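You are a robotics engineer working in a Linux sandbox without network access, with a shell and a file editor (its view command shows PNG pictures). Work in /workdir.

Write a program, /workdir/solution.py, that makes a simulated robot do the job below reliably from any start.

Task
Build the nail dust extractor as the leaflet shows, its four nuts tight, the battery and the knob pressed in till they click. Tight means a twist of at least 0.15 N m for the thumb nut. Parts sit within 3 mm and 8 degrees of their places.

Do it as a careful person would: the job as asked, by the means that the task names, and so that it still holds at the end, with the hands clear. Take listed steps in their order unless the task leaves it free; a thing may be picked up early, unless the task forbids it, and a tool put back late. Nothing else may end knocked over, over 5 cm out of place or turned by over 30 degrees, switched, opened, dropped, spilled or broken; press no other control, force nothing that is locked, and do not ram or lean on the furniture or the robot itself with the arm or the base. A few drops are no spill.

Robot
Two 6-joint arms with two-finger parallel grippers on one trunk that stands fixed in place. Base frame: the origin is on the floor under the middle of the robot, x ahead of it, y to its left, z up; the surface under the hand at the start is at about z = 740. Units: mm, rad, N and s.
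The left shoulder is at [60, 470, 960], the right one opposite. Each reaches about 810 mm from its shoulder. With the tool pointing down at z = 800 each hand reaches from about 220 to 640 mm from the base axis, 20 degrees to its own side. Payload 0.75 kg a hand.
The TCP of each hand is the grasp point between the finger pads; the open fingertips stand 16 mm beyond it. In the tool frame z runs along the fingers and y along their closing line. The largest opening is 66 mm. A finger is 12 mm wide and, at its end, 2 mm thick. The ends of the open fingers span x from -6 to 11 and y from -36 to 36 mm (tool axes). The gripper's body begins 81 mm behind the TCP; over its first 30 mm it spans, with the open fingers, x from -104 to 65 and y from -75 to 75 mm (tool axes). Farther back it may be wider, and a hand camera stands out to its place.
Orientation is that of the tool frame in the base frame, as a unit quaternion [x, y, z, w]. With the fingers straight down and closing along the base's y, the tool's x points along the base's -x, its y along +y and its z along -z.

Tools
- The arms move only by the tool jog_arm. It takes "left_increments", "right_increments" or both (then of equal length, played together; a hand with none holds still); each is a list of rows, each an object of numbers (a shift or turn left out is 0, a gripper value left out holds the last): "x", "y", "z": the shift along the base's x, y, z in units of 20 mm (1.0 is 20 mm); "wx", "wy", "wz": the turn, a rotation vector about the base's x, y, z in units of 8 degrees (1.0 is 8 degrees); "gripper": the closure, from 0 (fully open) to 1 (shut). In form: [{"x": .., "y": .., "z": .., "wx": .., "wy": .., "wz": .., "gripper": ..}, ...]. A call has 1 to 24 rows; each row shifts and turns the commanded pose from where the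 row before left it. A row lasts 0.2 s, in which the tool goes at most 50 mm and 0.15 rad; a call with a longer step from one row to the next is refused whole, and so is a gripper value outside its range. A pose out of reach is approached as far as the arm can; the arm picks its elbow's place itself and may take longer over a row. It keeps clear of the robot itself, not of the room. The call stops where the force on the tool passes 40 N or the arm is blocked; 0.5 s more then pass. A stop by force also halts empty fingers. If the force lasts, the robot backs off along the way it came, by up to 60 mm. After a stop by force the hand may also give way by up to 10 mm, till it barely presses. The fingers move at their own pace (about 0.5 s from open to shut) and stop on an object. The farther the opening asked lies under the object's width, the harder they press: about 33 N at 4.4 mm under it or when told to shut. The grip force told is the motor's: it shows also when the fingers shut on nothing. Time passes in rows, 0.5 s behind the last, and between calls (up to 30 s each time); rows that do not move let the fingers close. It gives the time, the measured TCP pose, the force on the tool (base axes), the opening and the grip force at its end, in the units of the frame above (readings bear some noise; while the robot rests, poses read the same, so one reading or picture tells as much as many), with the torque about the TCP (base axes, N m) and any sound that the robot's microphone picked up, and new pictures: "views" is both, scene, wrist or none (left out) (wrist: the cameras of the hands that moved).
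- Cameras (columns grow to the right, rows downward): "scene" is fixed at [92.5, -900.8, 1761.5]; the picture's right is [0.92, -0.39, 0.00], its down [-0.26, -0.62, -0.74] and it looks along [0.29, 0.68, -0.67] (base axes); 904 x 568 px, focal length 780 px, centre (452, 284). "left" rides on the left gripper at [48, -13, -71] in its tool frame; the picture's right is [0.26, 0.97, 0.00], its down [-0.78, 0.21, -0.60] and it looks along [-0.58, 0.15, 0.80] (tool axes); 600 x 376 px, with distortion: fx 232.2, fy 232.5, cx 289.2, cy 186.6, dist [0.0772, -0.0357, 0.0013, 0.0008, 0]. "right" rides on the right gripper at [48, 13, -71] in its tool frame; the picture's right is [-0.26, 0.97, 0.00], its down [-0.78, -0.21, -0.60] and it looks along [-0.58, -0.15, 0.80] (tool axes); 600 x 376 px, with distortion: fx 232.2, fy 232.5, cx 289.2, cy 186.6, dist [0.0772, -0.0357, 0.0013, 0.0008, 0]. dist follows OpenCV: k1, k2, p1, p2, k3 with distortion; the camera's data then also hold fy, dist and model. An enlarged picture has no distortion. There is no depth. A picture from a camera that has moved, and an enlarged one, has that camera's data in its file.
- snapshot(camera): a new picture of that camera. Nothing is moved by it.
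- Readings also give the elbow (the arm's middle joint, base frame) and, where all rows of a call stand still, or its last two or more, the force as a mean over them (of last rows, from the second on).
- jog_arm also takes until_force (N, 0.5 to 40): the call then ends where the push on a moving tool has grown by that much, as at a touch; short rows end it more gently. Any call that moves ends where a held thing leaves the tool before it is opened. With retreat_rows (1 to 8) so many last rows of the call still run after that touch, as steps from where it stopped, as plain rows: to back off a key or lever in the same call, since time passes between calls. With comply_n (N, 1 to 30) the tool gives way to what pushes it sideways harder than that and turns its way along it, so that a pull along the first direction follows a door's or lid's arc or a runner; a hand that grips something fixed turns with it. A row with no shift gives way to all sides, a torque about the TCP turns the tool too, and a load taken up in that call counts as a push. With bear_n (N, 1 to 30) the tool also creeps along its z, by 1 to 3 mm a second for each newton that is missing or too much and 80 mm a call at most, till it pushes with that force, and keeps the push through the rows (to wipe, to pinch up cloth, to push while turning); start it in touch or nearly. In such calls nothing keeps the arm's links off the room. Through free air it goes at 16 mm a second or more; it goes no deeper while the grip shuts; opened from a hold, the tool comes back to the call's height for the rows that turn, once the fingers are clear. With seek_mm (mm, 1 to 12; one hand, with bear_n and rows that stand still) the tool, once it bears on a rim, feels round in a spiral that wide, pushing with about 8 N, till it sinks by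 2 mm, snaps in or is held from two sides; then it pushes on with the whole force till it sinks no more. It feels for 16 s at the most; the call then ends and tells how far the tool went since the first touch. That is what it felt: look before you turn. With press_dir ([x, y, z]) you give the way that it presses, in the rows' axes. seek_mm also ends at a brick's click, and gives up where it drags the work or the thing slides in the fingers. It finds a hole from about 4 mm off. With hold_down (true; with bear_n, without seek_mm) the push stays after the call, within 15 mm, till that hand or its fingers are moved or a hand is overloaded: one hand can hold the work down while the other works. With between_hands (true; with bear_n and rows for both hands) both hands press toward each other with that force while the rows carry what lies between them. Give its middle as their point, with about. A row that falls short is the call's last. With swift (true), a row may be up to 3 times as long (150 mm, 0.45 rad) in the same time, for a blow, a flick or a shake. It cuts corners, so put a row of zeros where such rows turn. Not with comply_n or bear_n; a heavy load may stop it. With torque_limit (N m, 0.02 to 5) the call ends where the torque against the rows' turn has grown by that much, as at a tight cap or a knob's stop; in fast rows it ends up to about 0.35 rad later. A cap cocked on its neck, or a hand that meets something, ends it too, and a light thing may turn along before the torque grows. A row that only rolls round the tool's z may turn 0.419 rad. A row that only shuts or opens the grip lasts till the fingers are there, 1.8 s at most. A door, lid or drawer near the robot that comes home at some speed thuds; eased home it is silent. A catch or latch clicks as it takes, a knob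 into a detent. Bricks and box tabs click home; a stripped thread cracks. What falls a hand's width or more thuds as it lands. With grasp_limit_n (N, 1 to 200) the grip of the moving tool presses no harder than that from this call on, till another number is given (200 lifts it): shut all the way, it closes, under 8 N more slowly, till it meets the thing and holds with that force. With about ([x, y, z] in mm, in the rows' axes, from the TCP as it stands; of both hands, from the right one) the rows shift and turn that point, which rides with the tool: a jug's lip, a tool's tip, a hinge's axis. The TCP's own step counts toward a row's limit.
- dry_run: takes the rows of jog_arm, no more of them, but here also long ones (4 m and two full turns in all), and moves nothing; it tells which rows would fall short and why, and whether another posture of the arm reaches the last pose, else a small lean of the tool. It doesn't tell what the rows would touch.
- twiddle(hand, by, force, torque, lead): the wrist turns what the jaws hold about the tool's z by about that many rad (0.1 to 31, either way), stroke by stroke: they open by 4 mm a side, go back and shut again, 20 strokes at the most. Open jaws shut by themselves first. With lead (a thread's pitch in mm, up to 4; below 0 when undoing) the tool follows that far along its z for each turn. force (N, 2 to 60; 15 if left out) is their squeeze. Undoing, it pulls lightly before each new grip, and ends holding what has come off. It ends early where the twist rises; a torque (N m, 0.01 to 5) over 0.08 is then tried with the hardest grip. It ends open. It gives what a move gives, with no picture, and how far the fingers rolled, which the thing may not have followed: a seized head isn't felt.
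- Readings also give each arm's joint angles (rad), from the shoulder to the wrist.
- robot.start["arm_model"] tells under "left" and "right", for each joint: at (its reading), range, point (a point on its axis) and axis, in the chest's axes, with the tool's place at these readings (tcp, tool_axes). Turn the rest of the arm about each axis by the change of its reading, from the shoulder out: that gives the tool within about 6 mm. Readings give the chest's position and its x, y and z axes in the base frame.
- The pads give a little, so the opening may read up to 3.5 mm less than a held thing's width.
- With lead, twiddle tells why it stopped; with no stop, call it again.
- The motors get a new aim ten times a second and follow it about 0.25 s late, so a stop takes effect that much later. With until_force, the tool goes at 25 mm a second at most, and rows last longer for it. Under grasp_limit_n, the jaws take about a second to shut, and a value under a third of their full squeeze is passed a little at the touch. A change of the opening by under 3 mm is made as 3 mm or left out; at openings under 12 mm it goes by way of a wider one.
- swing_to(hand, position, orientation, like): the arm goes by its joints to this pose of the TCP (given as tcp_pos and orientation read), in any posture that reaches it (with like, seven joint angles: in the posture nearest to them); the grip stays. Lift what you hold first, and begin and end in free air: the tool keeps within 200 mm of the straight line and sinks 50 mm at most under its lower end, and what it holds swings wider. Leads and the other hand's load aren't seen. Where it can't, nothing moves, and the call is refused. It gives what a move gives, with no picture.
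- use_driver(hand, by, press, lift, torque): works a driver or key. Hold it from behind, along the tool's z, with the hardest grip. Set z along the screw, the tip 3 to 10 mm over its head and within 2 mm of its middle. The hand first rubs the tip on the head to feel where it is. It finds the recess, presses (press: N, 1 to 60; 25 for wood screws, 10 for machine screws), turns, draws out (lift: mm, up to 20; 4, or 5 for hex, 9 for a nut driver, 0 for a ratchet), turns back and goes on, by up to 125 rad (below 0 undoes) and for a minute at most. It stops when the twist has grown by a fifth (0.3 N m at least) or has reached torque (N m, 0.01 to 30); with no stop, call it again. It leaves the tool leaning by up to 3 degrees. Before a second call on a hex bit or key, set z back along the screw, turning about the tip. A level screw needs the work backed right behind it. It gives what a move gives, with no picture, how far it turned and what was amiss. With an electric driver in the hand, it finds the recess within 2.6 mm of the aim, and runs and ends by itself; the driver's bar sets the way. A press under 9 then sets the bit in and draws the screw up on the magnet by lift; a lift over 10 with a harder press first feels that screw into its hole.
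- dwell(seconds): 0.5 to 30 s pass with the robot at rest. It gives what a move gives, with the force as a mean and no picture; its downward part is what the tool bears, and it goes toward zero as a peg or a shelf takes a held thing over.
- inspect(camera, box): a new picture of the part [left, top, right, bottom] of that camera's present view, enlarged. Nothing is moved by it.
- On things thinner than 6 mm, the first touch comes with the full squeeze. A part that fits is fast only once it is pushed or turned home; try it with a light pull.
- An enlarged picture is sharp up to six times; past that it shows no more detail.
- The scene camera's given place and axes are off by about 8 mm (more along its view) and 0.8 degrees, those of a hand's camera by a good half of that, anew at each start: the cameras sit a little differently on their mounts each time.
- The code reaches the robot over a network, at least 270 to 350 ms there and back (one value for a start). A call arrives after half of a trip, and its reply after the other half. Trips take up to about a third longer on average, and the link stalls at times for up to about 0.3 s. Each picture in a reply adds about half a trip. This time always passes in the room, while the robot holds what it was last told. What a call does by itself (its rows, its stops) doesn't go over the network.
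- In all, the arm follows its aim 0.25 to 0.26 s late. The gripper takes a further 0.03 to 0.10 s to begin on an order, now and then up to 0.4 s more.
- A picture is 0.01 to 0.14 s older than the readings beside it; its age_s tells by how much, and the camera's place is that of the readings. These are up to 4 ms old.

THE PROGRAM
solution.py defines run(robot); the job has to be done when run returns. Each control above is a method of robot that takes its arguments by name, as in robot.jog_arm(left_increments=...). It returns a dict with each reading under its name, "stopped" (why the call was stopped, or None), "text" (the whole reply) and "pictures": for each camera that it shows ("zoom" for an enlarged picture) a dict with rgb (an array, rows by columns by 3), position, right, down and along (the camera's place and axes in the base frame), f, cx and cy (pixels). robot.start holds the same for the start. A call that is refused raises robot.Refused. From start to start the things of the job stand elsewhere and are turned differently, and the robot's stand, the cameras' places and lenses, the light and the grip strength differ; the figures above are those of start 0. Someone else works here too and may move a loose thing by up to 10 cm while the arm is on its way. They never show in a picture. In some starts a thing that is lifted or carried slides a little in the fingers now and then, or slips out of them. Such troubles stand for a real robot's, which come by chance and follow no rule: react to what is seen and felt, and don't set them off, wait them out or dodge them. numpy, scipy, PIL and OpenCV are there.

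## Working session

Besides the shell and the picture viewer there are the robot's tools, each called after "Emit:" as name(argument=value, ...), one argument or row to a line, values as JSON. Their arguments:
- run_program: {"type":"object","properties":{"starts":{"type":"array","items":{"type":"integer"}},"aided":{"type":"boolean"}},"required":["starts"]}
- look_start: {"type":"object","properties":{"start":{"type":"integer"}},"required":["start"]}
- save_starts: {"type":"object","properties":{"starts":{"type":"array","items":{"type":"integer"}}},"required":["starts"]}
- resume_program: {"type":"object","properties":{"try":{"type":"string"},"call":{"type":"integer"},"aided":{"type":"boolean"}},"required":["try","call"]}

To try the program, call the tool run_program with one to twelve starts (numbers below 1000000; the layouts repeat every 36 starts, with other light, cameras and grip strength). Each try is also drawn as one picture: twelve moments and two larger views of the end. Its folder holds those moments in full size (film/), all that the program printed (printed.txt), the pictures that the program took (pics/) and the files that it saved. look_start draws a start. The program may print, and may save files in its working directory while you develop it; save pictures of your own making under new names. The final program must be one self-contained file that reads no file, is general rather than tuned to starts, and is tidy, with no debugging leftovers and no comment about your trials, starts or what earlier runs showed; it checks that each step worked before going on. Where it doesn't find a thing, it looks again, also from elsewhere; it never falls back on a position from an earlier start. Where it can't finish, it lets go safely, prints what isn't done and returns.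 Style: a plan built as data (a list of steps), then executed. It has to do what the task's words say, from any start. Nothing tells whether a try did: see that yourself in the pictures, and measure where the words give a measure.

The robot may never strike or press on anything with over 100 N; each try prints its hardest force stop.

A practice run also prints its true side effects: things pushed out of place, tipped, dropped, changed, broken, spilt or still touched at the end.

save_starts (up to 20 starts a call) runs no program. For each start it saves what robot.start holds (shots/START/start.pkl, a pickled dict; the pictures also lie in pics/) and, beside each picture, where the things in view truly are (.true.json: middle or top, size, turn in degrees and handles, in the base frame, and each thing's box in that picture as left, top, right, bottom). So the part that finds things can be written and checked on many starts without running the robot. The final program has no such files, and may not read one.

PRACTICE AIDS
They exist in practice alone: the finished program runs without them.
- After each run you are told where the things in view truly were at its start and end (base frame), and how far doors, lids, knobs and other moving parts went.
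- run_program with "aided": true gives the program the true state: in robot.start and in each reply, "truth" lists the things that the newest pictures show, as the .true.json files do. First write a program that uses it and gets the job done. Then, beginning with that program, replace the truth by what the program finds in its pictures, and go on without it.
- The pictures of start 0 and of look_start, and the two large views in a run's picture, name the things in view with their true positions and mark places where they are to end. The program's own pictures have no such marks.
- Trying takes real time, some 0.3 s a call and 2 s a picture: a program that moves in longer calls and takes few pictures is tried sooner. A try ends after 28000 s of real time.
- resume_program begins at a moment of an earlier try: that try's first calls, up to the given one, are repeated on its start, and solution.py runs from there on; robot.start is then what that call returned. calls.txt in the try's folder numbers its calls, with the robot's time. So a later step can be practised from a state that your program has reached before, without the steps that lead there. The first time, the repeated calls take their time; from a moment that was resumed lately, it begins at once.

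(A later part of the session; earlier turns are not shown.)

```bash
cd /workdir && cat src/d_parts.py src/e_calibration.py src/f_bench.py
```

```text
# ---------------------------------------------------------------- the parts (mm); each stands on its origin

WALL_TOP, FLOOR, DECK, POST_TOP = 77.7, 8.5, 46.1, 88.5
POSTS = [(52.5, 52.5), (52.5, -52.5), (-52.5, 52.5), (-52.5, -52.5)]


def housing_shape():
    """The origin is under the middle of the posts; x points to the back, y to the left."""
    s = Shape(4)
    s.rectangle((-81.9, 132.1), (-81.9, 81.9), WALL_TOP)
    s.rectangle((-78.2, 78.2), (-78.2, 78.2), WALL_TOP, -LIGHT)
    s.rectangle((-78.2, 78.2), (-78.2, 78.2), FLOOR)
    s.rectangle((-81.9, 132.1), (-134.1, -81.9), DECK)
    s.rectangle((25.1, 93.8), (-125.2, -90.6), DECK, -LIGHT)
    s.rectangle((25.1, 93.8), (-125.2, -90.6), DECK - 24.4)
    s.line((-81.9, -134.1, 6), (132.1, -134.1, 6))
    s.line((-81.9, -134.1, 6), (-81.9, -81.9, 6))
    for y, top in ((-134.1, DECK), (-81.9, DECK), (81.9, WALL_TOP)):
        s.line((-81.9, y, 6), (-81.9, y, top))
    s.solids = [box(xs, ys, (0, top)) for xs, ys, top in (
        ((-82, -78), (-82, 82), WALL_TOP), ((78, 132), (-82, 82), WALL_TOP), ((-82, 132), (78, 82), WALL_TOP),
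        ((-82, 132), (-82, -78), WALL_TOP), ((-82, 25), (-134, -80), DECK), ((94, 132), (-134, -80), DECK),
        ((-82, 132), (-134, -125.2), DECK), ((-82, 132), (-90.6, -80), DECK), ((-80, 80), (-80, 80), FLOOR))]
    for x, y in POSTS:
        s.drum(x, y, 2.35, (FLOOR + 3, POST_TOP - 2))
    for y in (50, -50):
        s.drum(105, y, 3.8, (WALL_TOP + 1, 86))
    s.drum(-42, -108, 2.85, (DECK + 1, 54))
    return s


def mat_shape(half_x, pins, rails):
    s = Shape(6)
    s.rectangle((-half_x, half_x), (-145, 145), 8, -LIGHT, 10)
    s.solids = [box((-half_x - 1, half_x + 1), (-146, 146), (0, 6))]
    s.solids += [box((x - 2.5, x + 2.5), (y - 2.5, y + 2.5), (6, 12)) for x, y in pins]
    s.solids += [box((-20, 130), (y - 4.5, y + 4.5), (6, 15.5)) for y in rails]
    return s


def wedge(front, back, half_width):
    """The room that the leaflet takes, which leans back along x."""
    profile = (front, 0), (front + 148.5, 264), (back - 40, 264), (back, 0)
    return Solid([(x, y, z) for x, z in profile for y in (-half_width, half_width)])


def leaflet_shape():
    s, up = Shape(8, [wedge(0, 190, 211)]), np.array([0.49, 0, 0.87])
    for height in (0, 8, 96, 184, 272, 303):
        s.line(height * up + [0, -210, 0], height * up + [0, 210, 0])
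    for y in (-210, -101.5, 0, 101.5, 210):
        s.line((0, y, 0), (303 if abs(y) > 200 else 272) * up + [0, y, 0])
    return s


def ring_shape(radius, tint):
    s = Shape(0.8)
    s.drum(0, 0, radius, (0.35, 9.45), tint)
    s.circle(0, 0, 9.2, 2.82, -LIGHT)
    return s


def nut_shape():
    s = Shape(1.2)
    s.drum(0, 0, 11.0, (4.2, 13.5), RED)
    s.circle(0, 0, 14, 3.5, -LIGHT)
    s.circle(0, 0, 14, 10.6)
    s.circle(0, 0, 0, 3.3, -LIGHT)
    return s


def knob_shape():
    s = Shape(1.2)
    s.drum(0, 0, 10.97, (0, 14.6), RED)
    s.circle(0, 0, 16, 9.6)
    s.circle(0, 0, 0, 3.3, -LIGHT)
    return s


def fan_shape():
    s = Shape(3)
    s.block(60, 60, (0, 25), 0.1, 6, -LIGHT)
    s.rectangle((-60, 60), (-60, 60), 25, corner=7)
    s.circle(0, 0, 25, 55.7)
    s.circle(0, 0, 25.6, 14.1, LIGHT)
    for x, y in POSTS:
        s.circle(x, y, 24.3, 2.8, -LIGHT)
    return s


def frame_shape():
    """Its bar and its pockets run along x."""
    s = Shape(3)
    for side in (1, -1):
        s.line((side * 60, -44, 11.5), (side * 60, 44, 11.5))
        s.line((-40, side * 8.55, 11.5), (40, side * 8.55, 11.5), (0, -side, 0), LIGHT)
        s.line((-40, side * 45.4, 11.5), (40, side * 45.4, 11.5))
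        for end in (1, -1):
            s.line((end * 41.5, side * 10, 11.5), (end * 41.5, side * 42, 11.5))
            s.line((end * 3, side * 12, 2), (end * 3, side * 40, 2), (-end, 0, 0), LIGHT)
            s.line((end * 36.1, side * 12, 2), (end * 36.1, side * 40, 2), (end, 0, 0), LIGHT)
        s.solids += [box((side * 41.5, side * 60), (-60, 60), (0, 11.4)), box((-42, 42), (side * 45, side * 47), (0, 11.4))]
    s.solids.append(box((-42, 42), (-8.5, 8.5), (0, 11.4)))
    for x, y in POSTS:
        s.drum(x, y, 6, (13, 22.6))
        s.circle(x, y, 23, 5.9, LIGHT)
        s.circle(x, y, 22.6, 2.8, -LIGHT)
    return s


def cassette_shape():
    s = Shape(2)
    s.block(40.65, 17.7, (0, 20), 0.5, 1.5, TEAL)
    s.lips((-39.2, 39.2), (-16.2, 16.2), 19.55, -TEAL, 2)
    return s


def grille_shape():
    """Its slots run along x."""
    s = Shape(3)
    s.rectangle((-77.2, 77.2), (-77.2, 77.2), 1.3, corner=6)
    for y in range(-40, 41, 10):
        for xs in ((11.5, 60.6), (-60.6, -11.5)):
            s.rectangle(xs, (y - 2.3, y + 2.3), 1.3, -LIGHT, 1.3)
    for x, y in POSTS:
        s.circle(x, y, 1.3, 2.5, -LIGHT)
    s.drum(0, 0, 8, (1.5, 14.4), RED)
    s.solids.append(box((-77, 77), (-77, 77), (0, 1.3)))
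    return s


def battery_shape():
    s = Shape(2)
    s.block(33.9, 16.8, (0, 42), 2.5, 2.5, -LIGHT)
    for x in (-7, 0, 7):
        s.rectangle((x - 2.5, x + 2.5), (-9.5, 9.5), 42, GREEN, 1)
    return s


def rest_shape():
    s = Shape(3)
    s.block(76.3, 23.2, (0, 12), 0.5, 8, RED, levels=(-1,))
    s.block(76.1, 23.1, (12, 30), 7.5, 7.5, RED, levels=(1,))
    for x in (50, -50):
        s.circle(x, 0, 0, 4.6, -LIGHT)
    return s


class Kind:
    """A sort of part.

    turns: in how many headings it fits (0: in any).
    hold: the width of what the fingers hold, and from which height to which they may hold it.
    squeeze: the force to hold it with. handle: it is held by something round.
    colour: the name of the colour that gives it away. topples: how many of its ways to lie are looked for.
    """

    def __init__(self, name, shape, size, turns, hold, squeeze, colour, handle=False, topples=0):
        self.name, self.shape, self.size, self.turns = name, shape, np.array(size, float), turns
        self.width, self.lowest, self.highest = hold
        self.squeeze, self.colour, self.handle = squeeze, colour, handle or not turns
        self.middle = size[2] / 2 * UP
        self.radius = np.hypot(*size[:2]) / 2 if turns else size[0] / 2
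        self.corners = np.vstack([solid.corners for solid in shape.solids])
        self.skin = Solid(self.corners).skin(max(6.0, self.radius / 5))
        falls = [(0, 0, 0), (0, np.pi / 2, 0), (0, np.pi, 0), (np.pi / 2, 0, 0)][:topples + 1]
        self.stances = [self.standing(spin(fall)) for fall in falls]
        self.leanings = [] if turns else [self.standing(spin([0, tilt, 0])) for tilt in (0.45, 0.95)]
        self.reversible = topples == 1

    def extent(self, direction):
        """Its size along a direction of its own frame."""
        if self.turns:
            return np.abs(direction) @ self.size
        return self.size[0] * np.hypot(*direction[:2]) + self.size[2] * abs(direction[2])

    def standing(self, turn):
        """Its pose when it lies turned so, with its middle over the origin."""
        return pose(self.extent(turn[2]) / 2 * UP - turn @ self.middle, turn)

    def alike(self, place):
        """The poses that look like this one."""
        count = self.turns or 24
        return [place @ flat((0, 0, 0), i * 2 * np.pi / count) for i in range(count)]


DAMPER = Kind("damper", ring_shape(7.49, BLUE), (15, 15, 10), 0, (15, 1.8, 10), 8, "blue", topples=1)
SPACER = Kind("spacer", ring_shape(6.03, YELLOW), (12, 12, 10), 0, (12, 1.8, 10), 15, "cream", topples=1)
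FAN = Kind("fan", fan_shape(), (120, 120, 25), 4, (40, 17, 25.6), 30, "black", handle=True)
FRAME = Kind("frame", frame_shape(), (120, 120, 23), 2, (17, 3.5, 11.5), 30, None)
CASSETTE = Kind("cassette", cassette_shape(), (81.3, 35.4, 20), 2, (35.4, 11.5, 20), 15, "teal", topples=3)
GRILLE = Kind("grille", grille_shape(), (154, 154, 15), 2, (16, 4, 15), 30, None, handle=True)
NUT = Kind("nut", nut_shape(), (22, 22, 14), 0, (22, 4.5, 14), 15, "copper", topples=2)
KNOB = Kind("knob", knob_shape(), (22, 22, 16), 0, (22, 5, 14.6), 20, "copper", topples=2)
BATTERY = Kind("battery", battery_shape(), (68, 34, 42), 2, (34, 33.5, 39.5), 30, "black", topples=3)
REST = Kind("wrist rest", rest_shape(), (152, 46, 30), 2, (46, 5, 24), 20, "pink", topples=3)
HOUSING = housing_shape()
KIT = {REST: 1, CASSETTE: 2, FAN: 1, BATTERY: 1, GRILLE: 1, FRAME: 1, NUT: 4, KNOB: 1, DAMPER: 4, SPACER: 4}
PATCH_AREAS = {"blue": (60, 500), "cream": (50, 350), "copper": (70, 1000), "teal": (300, 5000),
               "pink": (1500, 15000), "black": (1200, 25000)}

# What surrounds the housing, from its middle: a wall and a shelf, where the leaflet may be, and where to look for props.
WALLS = Shape(solids=[box((-400, 600), (600, 700), (0, 800)), box((100, 600), (-900, -615), (0, 800))])
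LEAFLET_ZONE = Shape(solids=[wedge(155, 480, 300)])
PINS = list(itertools.product((-66, -112), (-105.6, -35.2, 35.2, 105.6)))
PROPS = {"left mat": (mat_shape(135.5, PINS, ()), (-15, 300, 0), (72, 42)),
         "right mat": (mat_shape(143, (), (21.5, 96.5)), (-5, -295, 0), (72, 42)),
         "leaflet": (leaflet_shape(), (225, 0, 0), (60, 90))}
MATS = ["left mat", "right mat"]


class Thing:
    """A part that has been found."""

    def __init__(self, kind, place):
        self.kind, self.pose = kind, place
        self.seated, self.fast, self.turned = False, False, 0.0

    @property
    def middle(self):
        return carry(self.pose, self.kind.middle)


# ---------------------------------------------------------------- calibration

class Calibration:
    """Finds each arm's joint offsets and camera mount from its views of things that lie flat and still."""
    ARM_DOUBT = np.r_[0.03, 0.03, 0.04, 0.06, 0.04, 0.05, [4.0] * 3, [0.005] * 3]

    def __init__(self, arms):
        self.arms = arms
        self.state = np.zeros(24)
        self.prior = self.state.copy()
        self.doubt = np.tile(self.ARM_DOUBT, 2)
        self.covariance = np.diag(self.doubt ** 2)
        self.marks, self.sightings = {}, []

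    def add_mark(self, name, place):
        self.marks[name] = len(self.state)
        values = np.r_[place[:3, 3], yaw_of(place)]
        self.state, self.prior = np.r_[self.state, values], np.r_[self.prior, values]
        self.doubt = np.r_[self.doubt, 40, 40, 1.0, 0.2]
        self.solve(0)

    def mark(self, name, state=None):
        values = (self.state if state is None else state)[self.marks[name]:]
        return flat(values[:3], values[3])

    def seen_from(self, state, arm, angles, name):
        """The pose of a mark in the camera's frame."""
        values = state[12 * self.arms.index(arm):]
        camera = arm.chain.forward(angles + values[:6]) @ arm.nominal_mount @ pose(values[6:9], spin(values[9:12]))
        return inverse(camera) @ self.mark(name, state)

    def miss(self, arm, angles, name, camera, place):
        """How far the model puts a mark from this place, and how that changes with the model."""
        def error(state):
            return twist_between(place, camera @ self.seen_from(state, arm, angles, name), place[:3, 3])
        now, slopes = error(self.state), np.zeros((6, len(self.state)))
        first = 12 * self.arms.index(arm)
        for i in [*range(first, first + 12), *range(self.marks[name], self.marks[name] + 4)]:
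            slopes[:, i] = (error(self.state + 1e-5 * np.eye(len(self.state))[i]) - now) / 1e-5
        return now, slopes

    def expect(self, arm, view, name):
        """Where the view should show a mark, with the covariance of that."""
        place = self.mark(name)
        slopes = self.miss(arm, view.angles, name, view.pose, place)[1]
        return place, slopes @ self.covariance @ slopes.T + moved_spread(spread(1, 0.25), place[:3, 3] - view.eye)

    def add(self, arm, view, name, fit):
        floor = moved_spread(spread(0.25, 0.06), fit.pose[:3, 3] - view.eye) + spread(0.15, 0.06)
        covariance = np.linalg.inv(fit.information + np.linalg.inv(spread(100, 30))) * 4 + floor
        self.sightings.append((arm, view.angles, name, view.pose, fit.pose, np.linalg.inv(covariance)))
        self.solve()

    def solve(self, rounds=3):
        self.misfits = []
        for i in range(rounds + 1):
            matrix, vector = np.diag(self.doubt ** -2.0), (self.prior - self.state) / self.doubt ** 2
            self.misfits = []
            for *sighting, weight in self.sightings:
                error, slopes = self.miss(*sighting)
                self.misfits.append(error @ weight @ error)
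                weight = weight / (1 + (i > 0) * self.misfits[-1] / 20)
                matrix, vector = matrix + slopes.T @ weight @ slopes, vector - slopes.T @ weight @ error
            self.covariance = np.linalg.inv(matrix)
            if rounds:
                self.state = self.state + self.covariance @ vector
        for arm, values in zip(self.arms, self.state[:24].reshape(2, 12)):
            arm.offsets, arm.mount = values[:6].copy(), pose(values[6:9], spin(values[9:]))


# ---------------------------------------------------------------- the bench

class Bench:
    """Knows where things are, and moves the hands between them."""

    def __init__(self, robot):
        self.arms = [Arm(robot, "left"), Arm(robot, "right")]
        self.calibration = Calibration(self.arms)
        self.middle, self.props, self.things, self.away = None, {}, [], []
        self.chance = np.random.default_rng(0)

    @property
    def housing(self):
        return self.props["housing"][1]

    def lay_out(self, housing):
        """The housing stands in the middle of the work space."""
        self.middle = np.r_[carry(housing, (25, -26, 0))[:2], TABLE]
        self.props = {"housing": (HOUSING, housing), "walls": (WALLS, pose(self.middle)),
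                      "leaflet": (LEAFLET_ZONE, pose(self.middle))}

    def move_housing(self, place):
        """Notes that the housing, with all that is fitted to it, now stands here."""
        place = flat([*place[:2, 3], self.housing[2, 3]], yaw_of(place))
        for thing in self.things:
            if thing.seated:
                thing.pose = place @ inverse(self.housing) @ thing.pose
        self.props["housing"] = HOUSING, place

    def loose(self, kind):
        return [thing for thing in self.things if thing.kind is kind and not thing.seated]

    def solids(self, but=()):
        """The placed solids of all but these things and props."""
        bodies = {**self.props, **{thing: (thing.kind.shape, thing.pose) for thing in self.things}}
        return [(solid, place) for body, (shape, place) in bodies.items() if body not in but for solid in shape.solids]

    def room(self, points, but=(), enough=25.0, ground=TABLE):
        """How far each point is from the table and from all that stands on it, up to what is enough."""
        room = np.minimum(points[:, 2] - ground, enough)
        low, high = points.min(0) - enough, points.max(0) + enough
        for solid, place in self.solids(but):
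            corners = carry(place, solid.corners)
            if (corners.min(0) < high).all() and (corners.max(0) > low).all():
                room = np.minimum(room, solid.distance(carry(inverse(place), points)))
        return room

    def support(self, spot, span):
        """The height at which a thing this wide lies with its middle over a spot."""
        for mat in set(MATS) & set(self.props):
            x, y, _ = carry(inverse(self.props[mat][1]), spot)
            if mat == "right mat" and span > 140 and -5 < x < 115 and abs(y - 59) < 22:
                return TABLE + 16
            if abs(x) < 120 and abs(y) < 130:
                return TABLE + 8
        return TABLE

    def landing(self, thing):
        """A spot a little over the foot of a part that has fallen straight down."""
        points = carry(thing.pose, thing.kind.skin)
        fall = next(fall for fall in itertools.count(0, 3) if self.room(points - fall * UP, [thing]).min() < 3)
        return np.r_[thing.middle[:2], points[:, 2].min() - fall + 7]

    def in_sight(self, eye, points, but=()):
        shown = np.ones(len(points), bool)
        for solid, place in self.solids(but):
            back = inverse(place)
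            shown &= ~solid.hides(carry(back, points), carry(back, eye), 0)
        return shown

    def way(self, arm, goal):
        """Postures that lead to a pose through free air, the lowest such way; None if there is none."""
        skin, but = arm.skin(), [arm.load]
        ends = np.array([self.room(carry(tool, skin), but).min() for tool in (arm.target, goal)])
        detours = ((0, 700), (860, 590), (900, 590), (950, 590), (900, 480), (980, 450))
        for margin, (level, reach) in itertools.product((22, 10), detours):
            over = [arm.posture(arm.lifted(tool, level, reach)) for tool in (arm.target, goal)] if level else []
            corners = [arm.aim, *over, arm.posture(goal)]
            if any(q is None for q in corners):
                continue
            postures = []
            for a, b in zip(corners, corners[1:]):
                steps = np.abs(b - a) / [0.06, 0.06, 0.11, 0.12, 0.12, 0.13] * (1.5 if arm.load else 1)
                shares = np.linspace(0, 1, int(np.ceil(steps.max() * 1.3)) + 1)[1:]
                postures += [a + (b - a) * (share - np.sin(2 * np.pi * share) / 15) for share in shares]
            tools = [arm.chain.forward(q + arm.offsets) for q in postures]
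            gone = np.array([[np.linalg.norm(tool[:3, 3] - end[:3, 3]) for end in (arm.target, goal)] for tool in tools])
            if all(self.room(carry(tool, skin), but).min() > min(margin, (ends - 3 + far * 0.2).min()) for tool, far in zip(tools, gone)):
                return postures
        return None

    def travel(self, arm, goal):
        """Takes a hand to a pose, with the other one out of the way."""
        for other in self.arms:
            if other is not arm:
                self.park(other)
        if arm in self.away:
            self.away.remove(arm)
        self.go(arm, goal)

    def go(self, arm, goal):
        postures = self.way(arm, goal)
        if postures is None:
            raise Trouble("there is no free way for the %s hand" % arm.side)
        arm.trim = np.zeros(6)
        arm.play(postures or [arm.aim])
        if arm.adrift or np.linalg.norm(arm.error[:3]) > 15:
            arm.anchor()

    def park(self, arm):
        if arm not in self.away:
            self.go(arm, hand_pose(arm.chain.shoulder * [0, 0.9, 0] + [320, 0, 1020]))
            self.away.append(arm)

    def aimed(self, arm, target, distance, yaw, lean, roll=0.0, aside=0.0):
        """The tool pose that shows a target in the part of the picture that the fingers leave free, so far aside."""
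        tool = hand_pose((0, 0, 0), heading(target - arm.chain.shoulder) + yaw, lean) @ pose(axes=spin([roll, 0, 0]))
        sight = unit([1.1 * np.tan(aside), -0.41 - 0.15 * abs(aside), 1])
        return shifted(tool, target - carry(tool @ arm.nominal_mount, distance * sight))

    def is_free(self, arm, tool):
        return self.room(carry(tool, arm.skin()), [arm.load]).min() > 22

    def vantage(self, target, distance, unlike=(), arms=None, but=()):
        """An arm and a pose for it that show the target well, from another side than these eyes."""
        options = []
        for arm, yaw, lean, roll in itertools.product(arms or self.arms, np.arange(-3, 4) * 0.5, np.arange(-4, 6) * 0.15,
                                                      np.arange(-2, 3) * 0.3):
            tool = self.aimed(arm, target, distance, yaw, lean, roll, roll)
            q, eye = arm.posture(tool), arm.camera(tool)[:3, 3]
            if q is not None:
                sight = unit(eye - target)
                apart = min([np.arccos(np.clip(sight @ unit(other - target), -1, 1)) for other in unlike], default=1)
                cost = (np.abs(q - arm.aim).max() + 1.5 * (arm in self.away) + 4 * abs(np.arccos(sight[2]) - 0.35)
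                        + 15 * max(0, 0.55 - apart) + 3 * abs(roll))
                options.append((cost, arm, tool, eye))
        for _, arm, tool, eye in sorted(options, key=lambda option: option[0]):
            if (self.in_sight(eye, target + 8 * compass(4), [*MATS, *but]).all() and self.is_free(arm, tool)
                    and self.way(arm, tool) is not None):
                return arm, tool
        raise Trouble("no hand can look at %.0f, %.0f" % tuple(target[:2]))
```

```bash
cd /workdir && cat src/g_survey.py src/h_finder.py
```

```text
# ---------------------------------------------------------------- finding the housing

HOUSING_CORNERS = np.array([(x, y, 60) for x in (-82, 132) for y in (-134, 82)])


def merit(fit):
    return fit.quality * min(1, fit.count / 300)


def find_housing(bench):
    """Looks over the table till the housing shows, and makes it the mark for the calibration."""
    arm = bench.arms[0]
    for place, lean in (((350, 100, 1040), 0), ((370, 200, 1060), 0.2), ((330, 30, 1060), 0.25), ((300, 150, 1080), 0.1)):
        bench.travel(arm, hand_pose(place, 0, lean))
        view = arm.look()
        guesses = search([view], HOUSING, grid([470, 80, TABLE], 130, 200, 8), np.radians(np.arange(-180, 180, 5.0)), 8)
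        fit = max((Fit([view], HOUSING, guess, moved_spread(spread(9, 4), guess[:3, 3] - view.eye)
                       + spread([10, 10, 1], [0.1, 0.1, 4])) for _, guess in guesses), key=merit)
        if merit(fit) > 0.48:
            bench.calibration.add_mark("housing", flat([*fit.pose[:2, 3], TABLE], yaw_of(fit.pose)))
            bench.calibration.add(arm, view, "housing", fit)
            bench.lay_out(bench.calibration.mark("housing"))
            return
    raise Trouble("the housing isn't to be seen")


def telling_poses(bench, arm, count):
    """Poses from which a view of the housing tells most about the arm."""
    calibration, options = bench.calibration, []
    target = carry(bench.housing, (20, -30, 50))
    for _ in range(2500):
        distance, *angles = bench.chance.uniform([200, -2, -0.4, -0.5], [420, 2, 0.8, 0.5])
        tool = bench.aimed(arm, target, distance, *angles)
        q = arm.posture(tool)
        if q is not None and abs(q[3]) < 1 and len(options) < 250 and bench.room(carry(tool, arm.skin()), enough=70).min() > 60:
            camera = arm.camera(tool)
            noise = moved_spread(spread(0.25, 0.06), target - camera[:3, 3]) + spread(distance ** 2 / 3e5, distance / 3000)
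            options.append((tool, calibration.miss(arm, q, "housing", camera, bench.housing)[1], noise))
    doubt, chosen = calibration.covariance, []
    while options and len(chosen) < count:
        gains = [np.linalg.det(slopes @ doubt @ slopes.T + noise) / np.linalg.det(noise) for _, slopes, noise in options]
        tool, slopes, noise = options.pop(np.argmax(gains))
        doubt = doubt - doubt @ slopes.T @ np.linalg.solve(slopes @ doubt @ slopes.T + noise, slopes @ doubt)
        chosen.append(arm.posture(tool))
    return chosen


def sight_housing(bench, arm):
    """Adds the present view of the housing to the calibration; tells whether that worked."""
    view = arm.look()
    guess, doubt = bench.calibration.expect(arm, view, "housing")
    twists = bench.chance.multivariate_normal(np.zeros(6), doubt, 25 if np.trace(doubt[:3, :3]) > 50 else 2)
    starts = [guess] + [nudged(guess, twist, guess[:3, 3]) for twist in twists]
    fit = max((Fit([view], HOUSING, guess, doubt, start=start) for start in starts), key=merit)
    fit = Fit([arm.zoom(carry(fit.pose, HOUSING_CORNERS), 12), view], HOUSING, guess, doubt * 25, Fit.FINE, fit.pose)
    if merit(fit) > 0.48:
        bench.calibration.add(arm, view, "housing", fit)
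        bench.lay_out(bench.calibration.mark("housing"))
    return merit(fit) > 0.48


def calibrate(bench):
    for arm in bench.arms:
        arm.anchor()
    find_housing(bench)
    for arm in bench.arms:
        missing = 9
        for _ in range(3):
            postures = telling_poses(bench, arm, missing)
            while postures:
                q = postures.pop(np.argmin([np.abs(q - arm.aim).max() for q in postures]))
                goal = arm.chain.forward(q + arm.offsets)
                if bench.way(arm, goal) is not None:
                    bench.travel(arm, goal)
                    missing -= sight_housing(bench, arm)
        if missing > 2:
            raise Trouble("the %s arm can't be calibrated" % arm.side)
        arm.slack = 1.5


# ---------------------------------------------------------------- finding the parts

def work_space(bench, height):
    """Spots where parts may lie: just over the table, and over what stands on it up to this height."""
    spots = grid(bench.middle + [35, -20, 12], 280, 560, 20)
    for _ in range(10):
        spots[bench.room(spots, MATS, 6) < 5, 2] += 10
    return spots[spots[:, 2] < TABLE + height]


def shows_well(view, spots):
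    """Which spots lie near, steeply below, and in the part of the picture that the fingers leave free."""
    sights = view.eye - spots
    return ((np.abs(view.project(spots) - [290, 56]) < [270, 46]).all(1) & (np.linalg.norm(sights, axis=1) < 430)
            & (np.linalg.norm(sights[:, :2], axis=1) < 0.9 * sights[:, 2]))


def sweep(bench, spots, strays):
    """Views that between them show these spots, but for so many stray ones."""
    lens = {arm: View(arm.lens, None) for arm in bench.arms}
    while len(spots) > strays:
        options = []
        for _ in range(600):
            arm = bench.arms[bench.chance.integers(2)]
            target = spots[bench.chance.integers(len(spots))]
            tool = bench.aimed(arm, target, *bench.chance.uniform([260, -1.6, -0.5], [340, 1.6, 0.7]))
            q, view = arm.posture(tool), lens[arm]
            if q is not None:
                view.pose = arm.camera(tool)
                shown = shows_well(view, spots)
                effort = 1.5 + np.abs(q - arm.aim).max() + 2 * (arm in bench.away)
                options.append((shown.sum() / effort, arm, tool, shown))
        for _, arm, tool, shown in sorted(options, key=lambda option: -option[0])[:60]:
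            shown &= bench.in_sight(arm.camera(tool)[:3, 3], spots, MATS)
            if shown.any() and bench.is_free(arm, tool) and bench.way(arm, tool) is not None:
                break
        else:
            return
        bench.travel(arm, tool)
        spots = spots[~shown]
        yield arm.look()


def find_props(bench, views):
    """The mats and the leaflet, which the hands have to keep clear of."""
    for name, (shape, offset, reach) in PROPS.items():
        spot = bench.middle + offset
        near = [view.behind(bench.solids(but=["leaflet"])) for view in
                sorted(views, key=lambda view: -view.shows(spot + shape.edges[:, :3]).sum())[:8]]
        guesses = search(near, shape, grid(spot, *reach, 6), np.radians(np.arange(-24, 25, 2.0)), 4, 3)
        fit = max((Fit(near, shape, guess, spread([6, 6, 1], [0.1, 0.1, 2]), Fit.WIDE) for _, guess in guesses),
                  key=lambda fit: fit.support)
        if fit.quality > 0.25:
            yield name, (shape, flat([*fit.pose[:2, 3], TABLE], yaw_of(fit.pose)))


def around(middle, half):
    return np.array([middle + half * np.array([x, y, 0]) for x in (-1, 1) for y in (-1, 1)])


def stride_of(views, kind, place):
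    """The size in pixels of the smallest detail worth fitting."""
    scale = min(view.focal[0] / view.depth(place[:3, 3]) for view in views)
    return float(np.clip(scale * kind.shape.step / 3.5, 1, 2.5))


def evidence(fit, kind):
    """Grows with the length of the edges that the pictures bear out, and shrinks with that of the others."""
    return (fit.support - 0.45 * fit.count) * kind.shape.step


def refit(views, kind, guess, doubt, blurs=Fit.NEAR):
    return Fit(views, kind.shape, guess, doubt, blurs, stride=stride_of(views, kind, guess))


def rivals_at(view, spot, kinds, reach):
    """The best fits near a spot of these kinds of parts, in the ways that they may lie, each with its kind."""
    rivals = []
    for kind in kinds:
        places = grid(spot - 7 * UP, reach, reach, kind.shape.step * 1.5)
        for stance in sorted(kind.stances + kind.leanings, key=lambda stance: not is_level(stance)):
            if not is_level(stance) and any(fit.quality > 0.72 and is_level(fit.pose) for fit, other in rivals if other is kind):
                break
            span = 2 * np.pi / ((kind.turns or 99) if is_level(stance) else 1)
            doubt = spread([3, 3, 5], [1.5, 1.5, 8] if is_level(stance) and not kind.turns else [6, 6, 8])
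            guesses = search([view], kind.shape, places, np.arange(0, span, 0.13 if kind.turns else 0.26), 4, 3, stance)
            fits = [refit([view], kind, guess, doubt, Fit.WIDE) for _, guess in guesses]
            rivals += [(fit, kind) for fit in sorted(fits, key=lambda fit: -evidence(fit, kind))[:2] if fit.quality > 0.38]
    return sorted(rivals, key=lambda rival: -evidence(*rival))[:8]


def settled(views, kind, guess):
    """The fit to several views; a level one, unless a tilted one is clearly better."""
    fit = refit(views, kind, guess, spread([4, 4, 6], 8), Fit.WIDE)
    middle, upright = carry(fit.pose, kind.middle), fit.pose[:3, np.abs(fit.pose[2, :3]).argmax()]
    if not kind.turns and abs(fit.pose[2, 2]) < 0.7:
        level = flat(middle, heading(fit.pose[:3, 2])) @ pose(axes=kind.stances[1][:3, :3]) @ pose(-kind.middle)
    else:
        level = nudged(fit.pose, np.r_[0, 0, 0, np.cross(upright * np.sign(upright[2]), UP)], middle)
    level = refit(views, kind, level, spread(3, [0.05, 0.05, 5]))
    fit = level if level.support > 0.96 * fit.support else fit
    singles = [refit([view], kind, fit.pose, spread(0.4, 0.2), Fit.FINE) for view in views]
    fit.support, fit.count = sum(single.support for single in singles), sum(single.count for single in singles)
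    return fit


def verdict(views, rivals):
    """The rival that the views bear out best. A part is taken to stand upright unless they clearly tell otherwise."""
    def weight(rival):
        return evidence(*rival) * (1.0 if is_upright(rival[0].pose) else 0.85)
    return max(((settled(views, kind, fit.pose), kind) for fit, kind in rivals), key=weight)


class Finder:
    """Finds the parts on the table."""
    GOOD = 0.52

    def __init__(self, bench):
        self.bench = bench

    def missing(self, kind):
        return KIT[kind] - sum(thing.kind is kind for thing in self.bench.things)

    def unexplained(self, eye, spot, kind):
        """Where a part lies that shows in line with a spot on the table; None if what is known explains it."""
        bench = self.bench
        ray = spot + np.outer(np.arange(108, -1, -3), (eye - spot) / (eye - spot)[2])
        blocked = np.flatnonzero(bench.room(ray, MATS, 4) < 3)
        spot = ray[max(0, blocked[0] - 2)] if len(blocked) else spot
        if any(np.linalg.norm((thing.middle - spot) * [1, 1, 0.3]) < thing.kind.radius + 8
               for thing in bench.things if kind.colour and thing.kind.colour == kind.colour):
            return None
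        return spot if (np.abs(spot - bench.middle - [35, -20, 0])[:2] < [310, 600]).all() else None

    def colour_clues(self, views, colour):
        clues = []
        for view in views:
            for name, pixel, area in view.patches():
                spot = view.on_level(pixel, TABLE + 12)
                if name == colour and PATCH_AREAS[name][0] < area < PATCH_AREAS[name][1]:
                    clues.append((area * min(1, (380 / np.linalg.norm(spot - view.eye)) ** 6), view.eye, spot[0]))
        spots, weights = np.reshape([clue[2] for clue in clues], (-1, 3)), np.array([clue[0] for clue in clues])
        for _, eye, spot in clues:
            near = np.linalg.norm(spots - spot, axis=1) < 0.4 * np.sqrt(PATCH_AREAS[colour][1])
            yield weights[near].sum(), eye, weights[near] @ spots[near] / weights[near].sum()

    def edge_clues(self, views, kind):
        free = grid(self.bench.middle + [0, -20, 10], 200, 560, 9)
        free = free[self.bench.room(free, MATS, 15, 0) > 14]
        for view in views:
            spots = free[view.shows(free) & (np.linalg.norm(free - view.eye, axis=1) < 430)]
            if len(spots):
                score, place = search([view], kind.shape, spots, np.radians(np.arange(0, 180, 10)), 1, 3)[0]
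                yield score, view.eye, place[:3, 3] + 4 * UP

    def examine(self, spot, kinds):
        """Looks at a spot from two sides; gives the part of these kinds that lies there, if any."""
        radius = max(kind.radius for kind in kinds)
        first, arm = self.close_up(spot, radius, 18 + 0.45 * radius)
        rivals = rivals_at(first, spot, kinds, 10 + 0.45 * radius)
        if not rivals:
            return None
        fit, kind = rivals[0]
        second, _ = self.close_up(carry(fit.pose, kind.middle), kind.radius, 22, [first.eye], [arm])
        fit, kind = verdict([first, second], rivals)
        return Thing(kind, fit.pose) if fit.quality > self.GOOD else None

    def close_up(self, spot, radius, margin, unlike=(), arms=None):
        arm, tool = self.bench.vantage(spot, 165 + 1.9 * radius, unlike, arms)
        self.bench.travel(arm, tool)
        return arm.zoom(around(spot, radius + margin)), arm

    def gather(self, views, kinds, height):
        """Follows up what these views show of the missing parts, up to a height above the table."""
        for kind in kinds:
            if not self.missing(kind):
                continue
            clues = self.colour_clues(views, kind.colour) if kind.colour else self.edge_clues(views, kind)
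            tried = []
            for _, eye, spot in sorted(clues, key=lambda clue: -clue[0]):
                if not self.missing(kind) or len(tried) >= KIT[kind] + 6:
                    break
                spot = self.unexplained(eye, spot, kind)
                if spot is not None and spot[2] < TABLE + height and all(
                        np.linalg.norm(spot - other) > 8 + 0.4 * kind.radius for other in tried):
                    tried.append(spot)
                    self.follow_up(spot, kind)

    def follow_up(self, spot, kind):
        kinds = [other for other in KIT if other is kind or kind.colour and other.colour == kind.colour and self.missing(other)]
        try:
            thing = self.examine(spot, kinds)
        except Stopped:
            raise
        except Trouble:
            return
        if thing and self.bench.room(thing.middle[None], MATS, ground=0).min() > 2:
            self.bench.things.append(thing)

    def survey(self):
        """The first look over the table."""
        bench = self.bench
        views = list(sweep(bench, work_space(bench, 15), 50))
        bench.props.update(find_props(bench, views))
        spots = work_space(bench, 15)
        for view in views:
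            spots = spots[~(shows_well(view, spots) & bench.in_sight(view.eye, spots, MATS))]
        self.gather([*views, *sweep(bench, spots, 25)], KIT, 15)
        for _ in range(2):
            self.search(KIT, bench.middle, 700, 15)

    def search(self, kinds, near, reach, height):
        """Looks for the missing parts of these kinds within reach of a place."""
        if any(self.missing(kind) for kind in kinds):
            spots = work_space(self.bench, height)
            spots = spots[np.linalg.norm((spots - near)[:, :2], axis=1) < reach]
            self.gather(list(sweep(self.bench, spots, len(spots) // 80)), kinds, height)
```

```bash
cd /workdir && cat src/i_planner.py
```

```text
# ---------------------------------------------------------------- grips

LEANS = np.radians(np.arange(-40, 51, 5))
TURN_STEP = 0.13


def pinch(turn, middle, tip):
    """The tool pose, turned so, in which the pads cross the upright through the origin at one height, with their tips at another."""
    return shifted(turn, middle * UP - carry(turn, FINGERTIP + UP * (middle - tip) / turn[2, 2]))


def upright_grip(kind, turn, gap=0.0):
    tip = kind.lowest + 5 * abs(turn[2, 0]) + gap / 2 * abs(turn[2, 1])
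    return pinch(turn, max(tip + 1.5, (kind.lowest + kind.highest) / 2), tip)


def low_grip(height, depth, turn, gap=0.0):
    """The tips reach so deep below the middle of something this high, as far as the table lets them."""
    tip = max(height / 2 + depth * turn[2, 2], 1.2 + 5 * abs(turn[2, 0]) + gap / 2 * abs(turn[2, 1]))
    return pinch(turn, max(tip + 1, height / 2), tip)


def square_grips(kind, extent, sides, upright):
    """Grips that hold a part as it lies: tool pose, width held, room needed between the fingers, and cost."""
    for (yaw, width, length), lean in itertools.product(sides, LEANS):
        turn = hand_pose((0, 0, 0), yaw, lean)
        for grip, cost in [(upright_grip(kind, turn), 0)] if upright else [(low_grip(extent[2], 3.5, turn), 0),
                                                                           (low_grip(extent[2], 1, turn), 0.6)]:
            for offset in (0, 22, -22, 44, -44):
                if not offset or abs(offset) < length / 2 - 17:
                    yield shifted(grip, carry(flat((0, 0, 0), yaw), [offset, 0, 0])), width, width, cost + abs(offset) / 45


def skew_grips(kind, extent, sides):
    """Grips that meet a block askew. They reach farther, but are good only for bringing it nearer."""
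    for (yaw, width, length), lean, skew, roll in itertools.product(sides, LEANS[::2], np.arange(-3, 4) * 0.17, np.arange(-3, 4) * 0.12):
        span = (width / np.cos(skew) + (14 + 18 * abs(np.tan(lean))) * abs(np.tan(skew))) / np.cos(roll)
        grip = low_grip(extent[2], 5, hand_pose((0, 0, 0), yaw + skew, lean) @ pose(axes=spin([roll, 0, 0])), span + 7)
        if (skew or roll) and span < 59 and carry(grip, FINGERTIP)[2] + width / 2 * abs(grip[2, 1]) < extent[2] - 4:
            for offset in (0, 20 - length / 2, length / 2 - 20):
                yield (shifted(grip, carry(flat((0, 0, 0), yaw), [offset, 0, 0])), width, span,
                       1 + 3 * abs(skew) + 5 * abs(roll) + abs(offset) / 60)


@functools.lru_cache(64)
def grips_for(kind, extent, upright, skew):
    if kind.handle and upright:
        sides = [(yaw, kind.width, 0) for yaw in np.arange(24) * np.pi / 12]
    elif upright:
        sides = [(yaw, kind.width, min(extent[0], 83 if kind is FRAME else 200)) for yaw in (0, np.pi)]
    else:
        sides = [(i * np.pi / 2, extent[1 - i % 2], extent[i % 2]) for i in range(4)
                 if extent[1 - i % 2] < 50 and (kind.turns or i % 2 == 0)]
    rows = list(square_grips(kind, extent, sides, upright))
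    if skew and kind.turns and max(extent[1:]) < 50:
        rows += skew_grips(kind, extent, sides)
    return [np.array(column) for column in zip(*rows)] or [np.zeros((0, 4, 4)), *np.zeros((3, 0))]


class Grips:
    """The tool poses in a part's frame by which it can be taken as it lies."""

    def __init__(self, kind, place, skew=False):
        axis = np.abs(place[2, :3]).argmax()
        up, along = np.eye(3)[axis] * np.sign(place[2, axis]), np.eye(3)[2 if axis == 0 else 0]
        if not kind.turns and not is_level(place):
            up, along = place[2, :3], unit(UP - place[2, 2] * place[2, :3])
        axes = np.column_stack([along, np.cross(up, along), up])
        extent = tuple(round(kind.extent(direction), 1) for direction in axes.T)
        poses, self.widths, self.spans, self.costs = grips_for(kind, extent, bool(up[2] > 0.99), skew)
        self.poses = pose(kind.middle - up * extent[2] / 2, axes) @ poses

    def only(self, chosen):
        grips = copy.copy(self)
        grips.__dict__ = {name: values[chosen] for name, values in vars(self).items()}
        return grips


def stances_near(kind, place):
    """The stances that one carry can give a part that lies so, and that don't take it farther from upright.

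    Each comes with the poses, in the part's frame there, from which it falls into that stance when it is let go.
    """
    tilt = tilt_of(place)
    for stance in kind.stances:
        if tilt - 2.2 < tilt_of(stance) < min(tilt + 0.7, 2.2):
            releases = [np.eye(4)] if abs(tilt_of(stance) - tilt) < 0.38 else [inverse(stance) @ raised(stance, 2)]
            if kind.leanings and is_upright(stance) and not is_upright(place):
                releases = [raised(kind.leanings[0], 1.5)]
                releases += [releases[0] @ pose(2 * kind.middle, spin([0, np.pi, 0]))] * kind.reversible
            yield stance, releases


def strain(arm, tools, rise):
    """How awkward each of these tool poses is for an arm; infinite where it plainly can't take them."""
    wrists = tools[..., :3, 3] - arm.chain.LINKS[5, 2] * tools[..., :3, 2] - arm.chain.shoulder
    stretch = np.maximum(np.linalg.norm(wrists, axis=-1), np.linalg.norm(wrists + rise * UP, axis=-1))
    lean = np.arccos(np.clip(-tools[..., 2, 2], -1, 1))
    outwards = -(tools[..., :2, 0] * wrists[..., :2]).sum(-1) / np.linalg.norm(wrists[..., :2], axis=-1)
    cost = (2.5 * lean ** 2 + 0.8 * lean + (np.maximum(lean - 0.7, 0) / 0.12) ** 2 + 0.25 * (1 - outwards)
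            + (np.maximum(stretch - 560, 0) / 45) ** 2)
    return np.where((stretch < 600) & (lean < 0.92) & (np.abs(tools[..., 2, 1]) < 0.4), cost, np.inf)


def cheapest(costs):
    """The indices of the finite costs, the lowest first."""
    return zip(*np.unravel_index(np.argsort(costs, axis=None)[:np.isfinite(costs).sum()], costs.shape))


class Carry:
    """One way to take a part somewhere. If that isn't its last carry, stop is the pose that it comes to rest in."""

    def __init__(self, thing, arm, grips, index, opening, goal, cost):
        self.thing, self.arm, self.opening, self.goal, self.cost = thing, arm, opening, goal, cost
        self.grip, self.width, self.span = grips.poses[index], grips.widths[index], grips.spans[index]
        self.stop = None


class Planner:
    """Chooses arms, grips, and places to put a part down on its way."""
    REGRIP = 1.5

    def __init__(self, bench, shunned=()):
        """shunned: tool poses at which a grip has failed."""
        self.bench, self.shunned = bench, shunned
        self.known = {}

    def fits(self, arm, tool, gap, rise, but):
        """Whether the hand can come straight down to a pose from so far above it."""
        key = (arm.side, gap, rise, (tool.round(2) + 0.0).tobytes())
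            self.known[key] = all(arm.posture(raised(tool, height)) is not None for height in (0, rise, -12))
            if self.known[key]:
                skin = hand_skin(gap)
                points, need = carry(tool, skin), np.clip(0.07 * (16 - skin[:, 2]) - 3, -3, 8)
                self.known[key] = (points[:, 2] - TABLE > need + 8 * (skin[:, 2] < -20)).all() and all(
                    (self.bench.room(points + height * UP, but, 12, -100) > np.maximum(need + 2, 1.0)).all()
                    for height in (0, 8, 20, 40))

    def opening(self, arm, tool, span, thing):
        """How far the fingers can be opened to come down on a part; None if they have no room."""
        gaps = (min(span + more, 66) for more in (13, 7))
        return next((gap for gap in gaps if self.fits(arm, tool, gap, 40, [thing])), None)

    def take_costs(self, grips, place):
        """For each arm, the cost of taking a part that lies so by each grip."""
        tools = place @ grips.poses
        costs = np.array([0.6 * strain(arm, tools, 40) + 0.1 * (arm in self.bench.away) for arm in self.bench.arms]) + grips.costs
        for tool in self.shunned:
            costs += 1.5 * (np.linalg.norm(tools[:, :3, 3] - tool[:3, 3], axis=1) < 30) * (tools[:, :3, 1] @ tool[:3, 1]) ** 4
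        return costs

    def lying(self, thing):
        """A part's pose, but no lower than what it lies on."""
        foot = thing.middle[2] - thing.kind.extent(thing.pose[2, :3]) / 2
        return raised(thing.pose, np.clip(self.bench.support(thing.middle, 0) - foot, 0, 4) * is_level(thing.pose))

    def takes(self, thing, grips, count):
        """The cost for each arm of the easiest grips for which there is room; the others cost infinitely much."""
        place = self.lying(thing)
        costs = self.take_costs(grips, place)
        usable = (index for index in cheapest(costs)
                  if self.opening(self.bench.arms[index[0]], place @ grips.poses[index[1]], grips.spans[index[1]], thing))
        kept = np.full(costs.shape, np.inf)
        for index in itertools.islice(usable, count):
            kept[index] = costs[index]
        return kept

    def direct(self, thing, place, grips, goals, rise, play):
        """The easiest carry from a place to one of the goals, where the fingers open by play; None if there is none."""
        puts = np.array(goals)[:, None] @ grips.poses
        costs = self.take_costs(grips, place)[:, None] + [strain(arm, puts, rise) for arm in self.bench.arms]
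        for a, goal, grip in cheapest(costs):
            arm = self.bench.arms[a]
            opening = self.opening(arm, place @ grips.poses[grip], grips.spans[grip], thing)
            if opening and self.fits(arm, puts[goal, grip], grips.spans[grip] + play, rise, [thing]):
                return Carry(thing, arm, grips, grip, opening, goals[goal], costs[a, goal, grip])
        return None

    def resting_places(self, thing, stance):
        """For each free spot, the poses in which a part can lie there in this stance."""
        bench, half = self.bench, np.abs(stance[:3, :3]) @ thing.kind.size / 2
        floor = grid([*bench.middle[:2], TABLE], 320, 480, 4)
        free = [(bench.room(floor + level * UP, [thing], 8) > 5.5) & (floor[:, 0] > bench.middle[0] - 180) for level in (6, 14, 22, 30)]
        outline = np.array(list(itertools.product(*(np.linspace(-h, h, int(h / 3) + 2) for h in np.maximum(half[:2], 14)), [0])))
        turns = np.array([flat((0, 0, 0), yaw) for yaw in np.arange(24) * np.pi / 12])
        outlines = outline @ turns[:, :3, :3].transpose(0, 2, 1) - floor[0]
        for spot in grid([*bench.middle[:2], 0], 175, 350, 25):
            spot[2] = bench.support(spot, 2 * half[:2].min())
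            level, cells = int(spot[2] - TABLE) // 8, np.rint((outlines + spot) / 4).astype(int) @ [1, 161, 0]
            clear = (free[level][cells] & free[level + 1][cells]).all(1)
            if clear.any():
                yield pose(spot) @ turns[clear] @ stance

    def stops(self, thing, grips, takes, goals, rise, play):
        """Places to put a part down, each with a lower bound of its route's cost and the pose to let go in."""
        arms, kind = self.bench.arms, thing.kind
        for stance, releases in stances_near(kind, thing.pose):
            onward, any_yaw = Grips(kind, stance), not kind.turns and is_upright(stance)
            puts = np.array(goals[:1] if any_yaw else goals)[:, None] @ onward.poses
            costs, ends = np.array([strain(arm, puts, rise) for arm in arms]), np.full((2, len(onward.poses)), np.inf)
            usable = ((a, goal, grip) for a, goal, grip in cheapest(costs)
                      if self.fits(arms[a], puts[goal, grip], onward.spans[grip] + play, rise, [thing]))
            for a, goal, grip in itertools.islice(usable, 100):
                ends[a, grip] = min(ends[a, grip], costs[a, goal, grip] + onward.costs[grip])
            tools, ends = onward.poses[np.isfinite(ends).any(0)], ends[:, np.isfinite(ends).any(0)]
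            for places in self.resting_places(thing, stance) if ends.size else ():
                second = (np.array([0.6 * strain(arm, places[:, None] @ tools, 40) for arm in arms]) + ends[:, None]).min((0, 2))
                for release in releases:
                    first = np.array([strain(arm, (places @ release)[:, None] @ grips.poses, 40) for arm in arms]) + takes[:, None]
                    costs = self.REGRIP + 0.6 * first.min((0, 2)) + (second.min() if any_yaw else second)
                    yield from ((costs[i], places[i], places[i] @ release) for i in np.argsort(costs)[:2])

    def route(self, thing, goals, rise, play):
        """The first carry of the easiest way to one of the goals, with at most one stop; None if there is none."""
        start = self.lying(thing)
        best = self.direct(thing, start, Grips(thing.kind, start), goals, rise, play)
        if best and best.cost < self.REGRIP + 0.8:
            return best
        grips = Grips(thing.kind, start, skew=True)
        takes = self.takes(thing, grips, 240)
        grips, takes = grips.only(np.isfinite(takes).any(0)), takes[:, np.isfinite(takes).any(0)]
        stops = sorted(self.stops(thing, grips, takes, goals, rise, play), key=lambda stop: stop[0]) if takes.size else []
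        for bound, place, release in stops[:120]:
            if bound + 0.2 > (best.cost if best else 50):
                break
            first = self.direct(thing, start, grips, [release], 40, 6)
            second = first and self.direct(thing, place, Grips(thing.kind, place), goals, rise, play)
            if second and (not best or self.REGRIP + 0.6 * first.cost + second.cost < best.cost):
                best, first.stop, first.cost = first, place, self.REGRIP + 0.6 * first.cost + second.cost
        return best

    def staging_places(self, thing):
        """Upright poses at some free spots that the hands get at easily."""
        def effort(places):
            return min(self.take_costs(Grips(thing.kind, place), place).min() for place in places[::6]) + abs(
                places[0, 1, 3] - self.bench.middle[1]) / 500
        return [place for places in sorted(self.resting_places(thing, np.eye(4)), key=effort)[:24:4] for place in places[::2]]

    def next_carry(self, things, goals, rise, play):
        """What to do first to get one of these like parts to one of the goals; None if there is nothing."""
        def cost_of(thing):
            how = self.direct(thing, self.lying(thing), Grips(thing.kind, thing.pose), goals, rise, play)
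            return how.cost if how else np.inf
        for thing in sorted(things, key=cost_of):
            how = self.route(thing, goals, rise, play)
            if not how and not (is_upright(thing.pose) and self.takes(thing, Grips(thing.kind, thing.pose), 1).min() < 0.8):
                places = self.staging_places(thing)
                how = places and self.route(thing, places, 40, 6)
                if how and how.stop is None:
                    how.stop = how.goal
            if how:
                return how
        return None

    def stroke(self, nut):
        """The arm that best turns a nut, and its grips on the nut along one clockwise stroke."""
        options, centre = [], pose(nut.pose[:3, 3])
        for arm, lean in itertools.product(self.bench.arms, LEANS[LEANS >= 0]):
            grips = [raised(upright_grip(NUT, hand_pose((0, 0, 0), heading(nut.middle - arm.chain.shoulder), lean)), 1.5)]
            while len(grips) < 24 and all(np.isfinite(strain(arm, centre @ grip, 12)) and self.fits(arm, centre @ grip, 36, 12, [nut])
                                          for grip in (grips[0], grips[-1])):
                grips = [flat((0, 0, 0), TURN_STEP) @ grips[0], *grips, flat((0, 0, 0), -TURN_STEP) @ grips[-1]]
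            options.append((len(grips) * TURN_STEP - 2.5 * lean, arm, grips[1:-1]))
        _, arm, grips = max(options, key=lambda option: option[0])
        if len(grips) < 5:
            raise Trouble("no hand can turn the nut")
        return arm, grips

    def fingertips_at(self, point, yaws, travel, but):
        """The arm that best brings its shut fingertips to a point and moves them on from there, and its pose."""
        tools = np.array([hand_pose((0, 0, 0), yaw, lean) for yaw, lean in itertools.product(yaws, LEANS[LEANS >= 0])])
        tools = np.array([shifted(tool, point - carry(tool, FINGERTIP + [4 * (tool[2, 2] > -0.99), 0, 0])) for tool in tools])
        costs = np.array([strain(arm, tools, 30) + strain(arm, pose(travel) @ tools, 30) for arm in self.bench.arms])
        for a, i in cheapest(costs):
            arm = self.bench.arms[a]
            if self.fits(arm, tools[i], 0, 30, but) and self.fits(arm, shifted(tools[i], travel * UP), 0, 30, but):
                return arm, tools[i]
        raise Trouble("no fingertips get to %.0f, %.0f" % tuple(point[:2]))


def housing_shifts(bench):
    """For some directions towards the robot, the longest move that the housing has room for, within 40 mm of where it was found."""
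    outline = grid([25, -26, 0], 108, 108, 4)
    outline = carry(bench.housing, outline[np.abs(outline - [25, -26, 0]).max(1) > 100])
    outline = np.vstack([outline + 5 * UP, outline + 14 * UP])
    fitted = ["housing", *(thing for thing in bench.things if thing.seated)]
    so_far = (carry(bench.housing, (25, -26, 0)) - bench.middle) * [1, 1, 0]
    for direction in compass(18)[7:12]:
        shifts = list(itertools.takewhile(
            lambda shift: np.linalg.norm(so_far + shift) < 41 and bench.room(outline + shift, fitted, 6, 0).min() > 4,
            np.outer(np.arange(8, 60, 2), direction)))
        yield from shifts[-1:]
```

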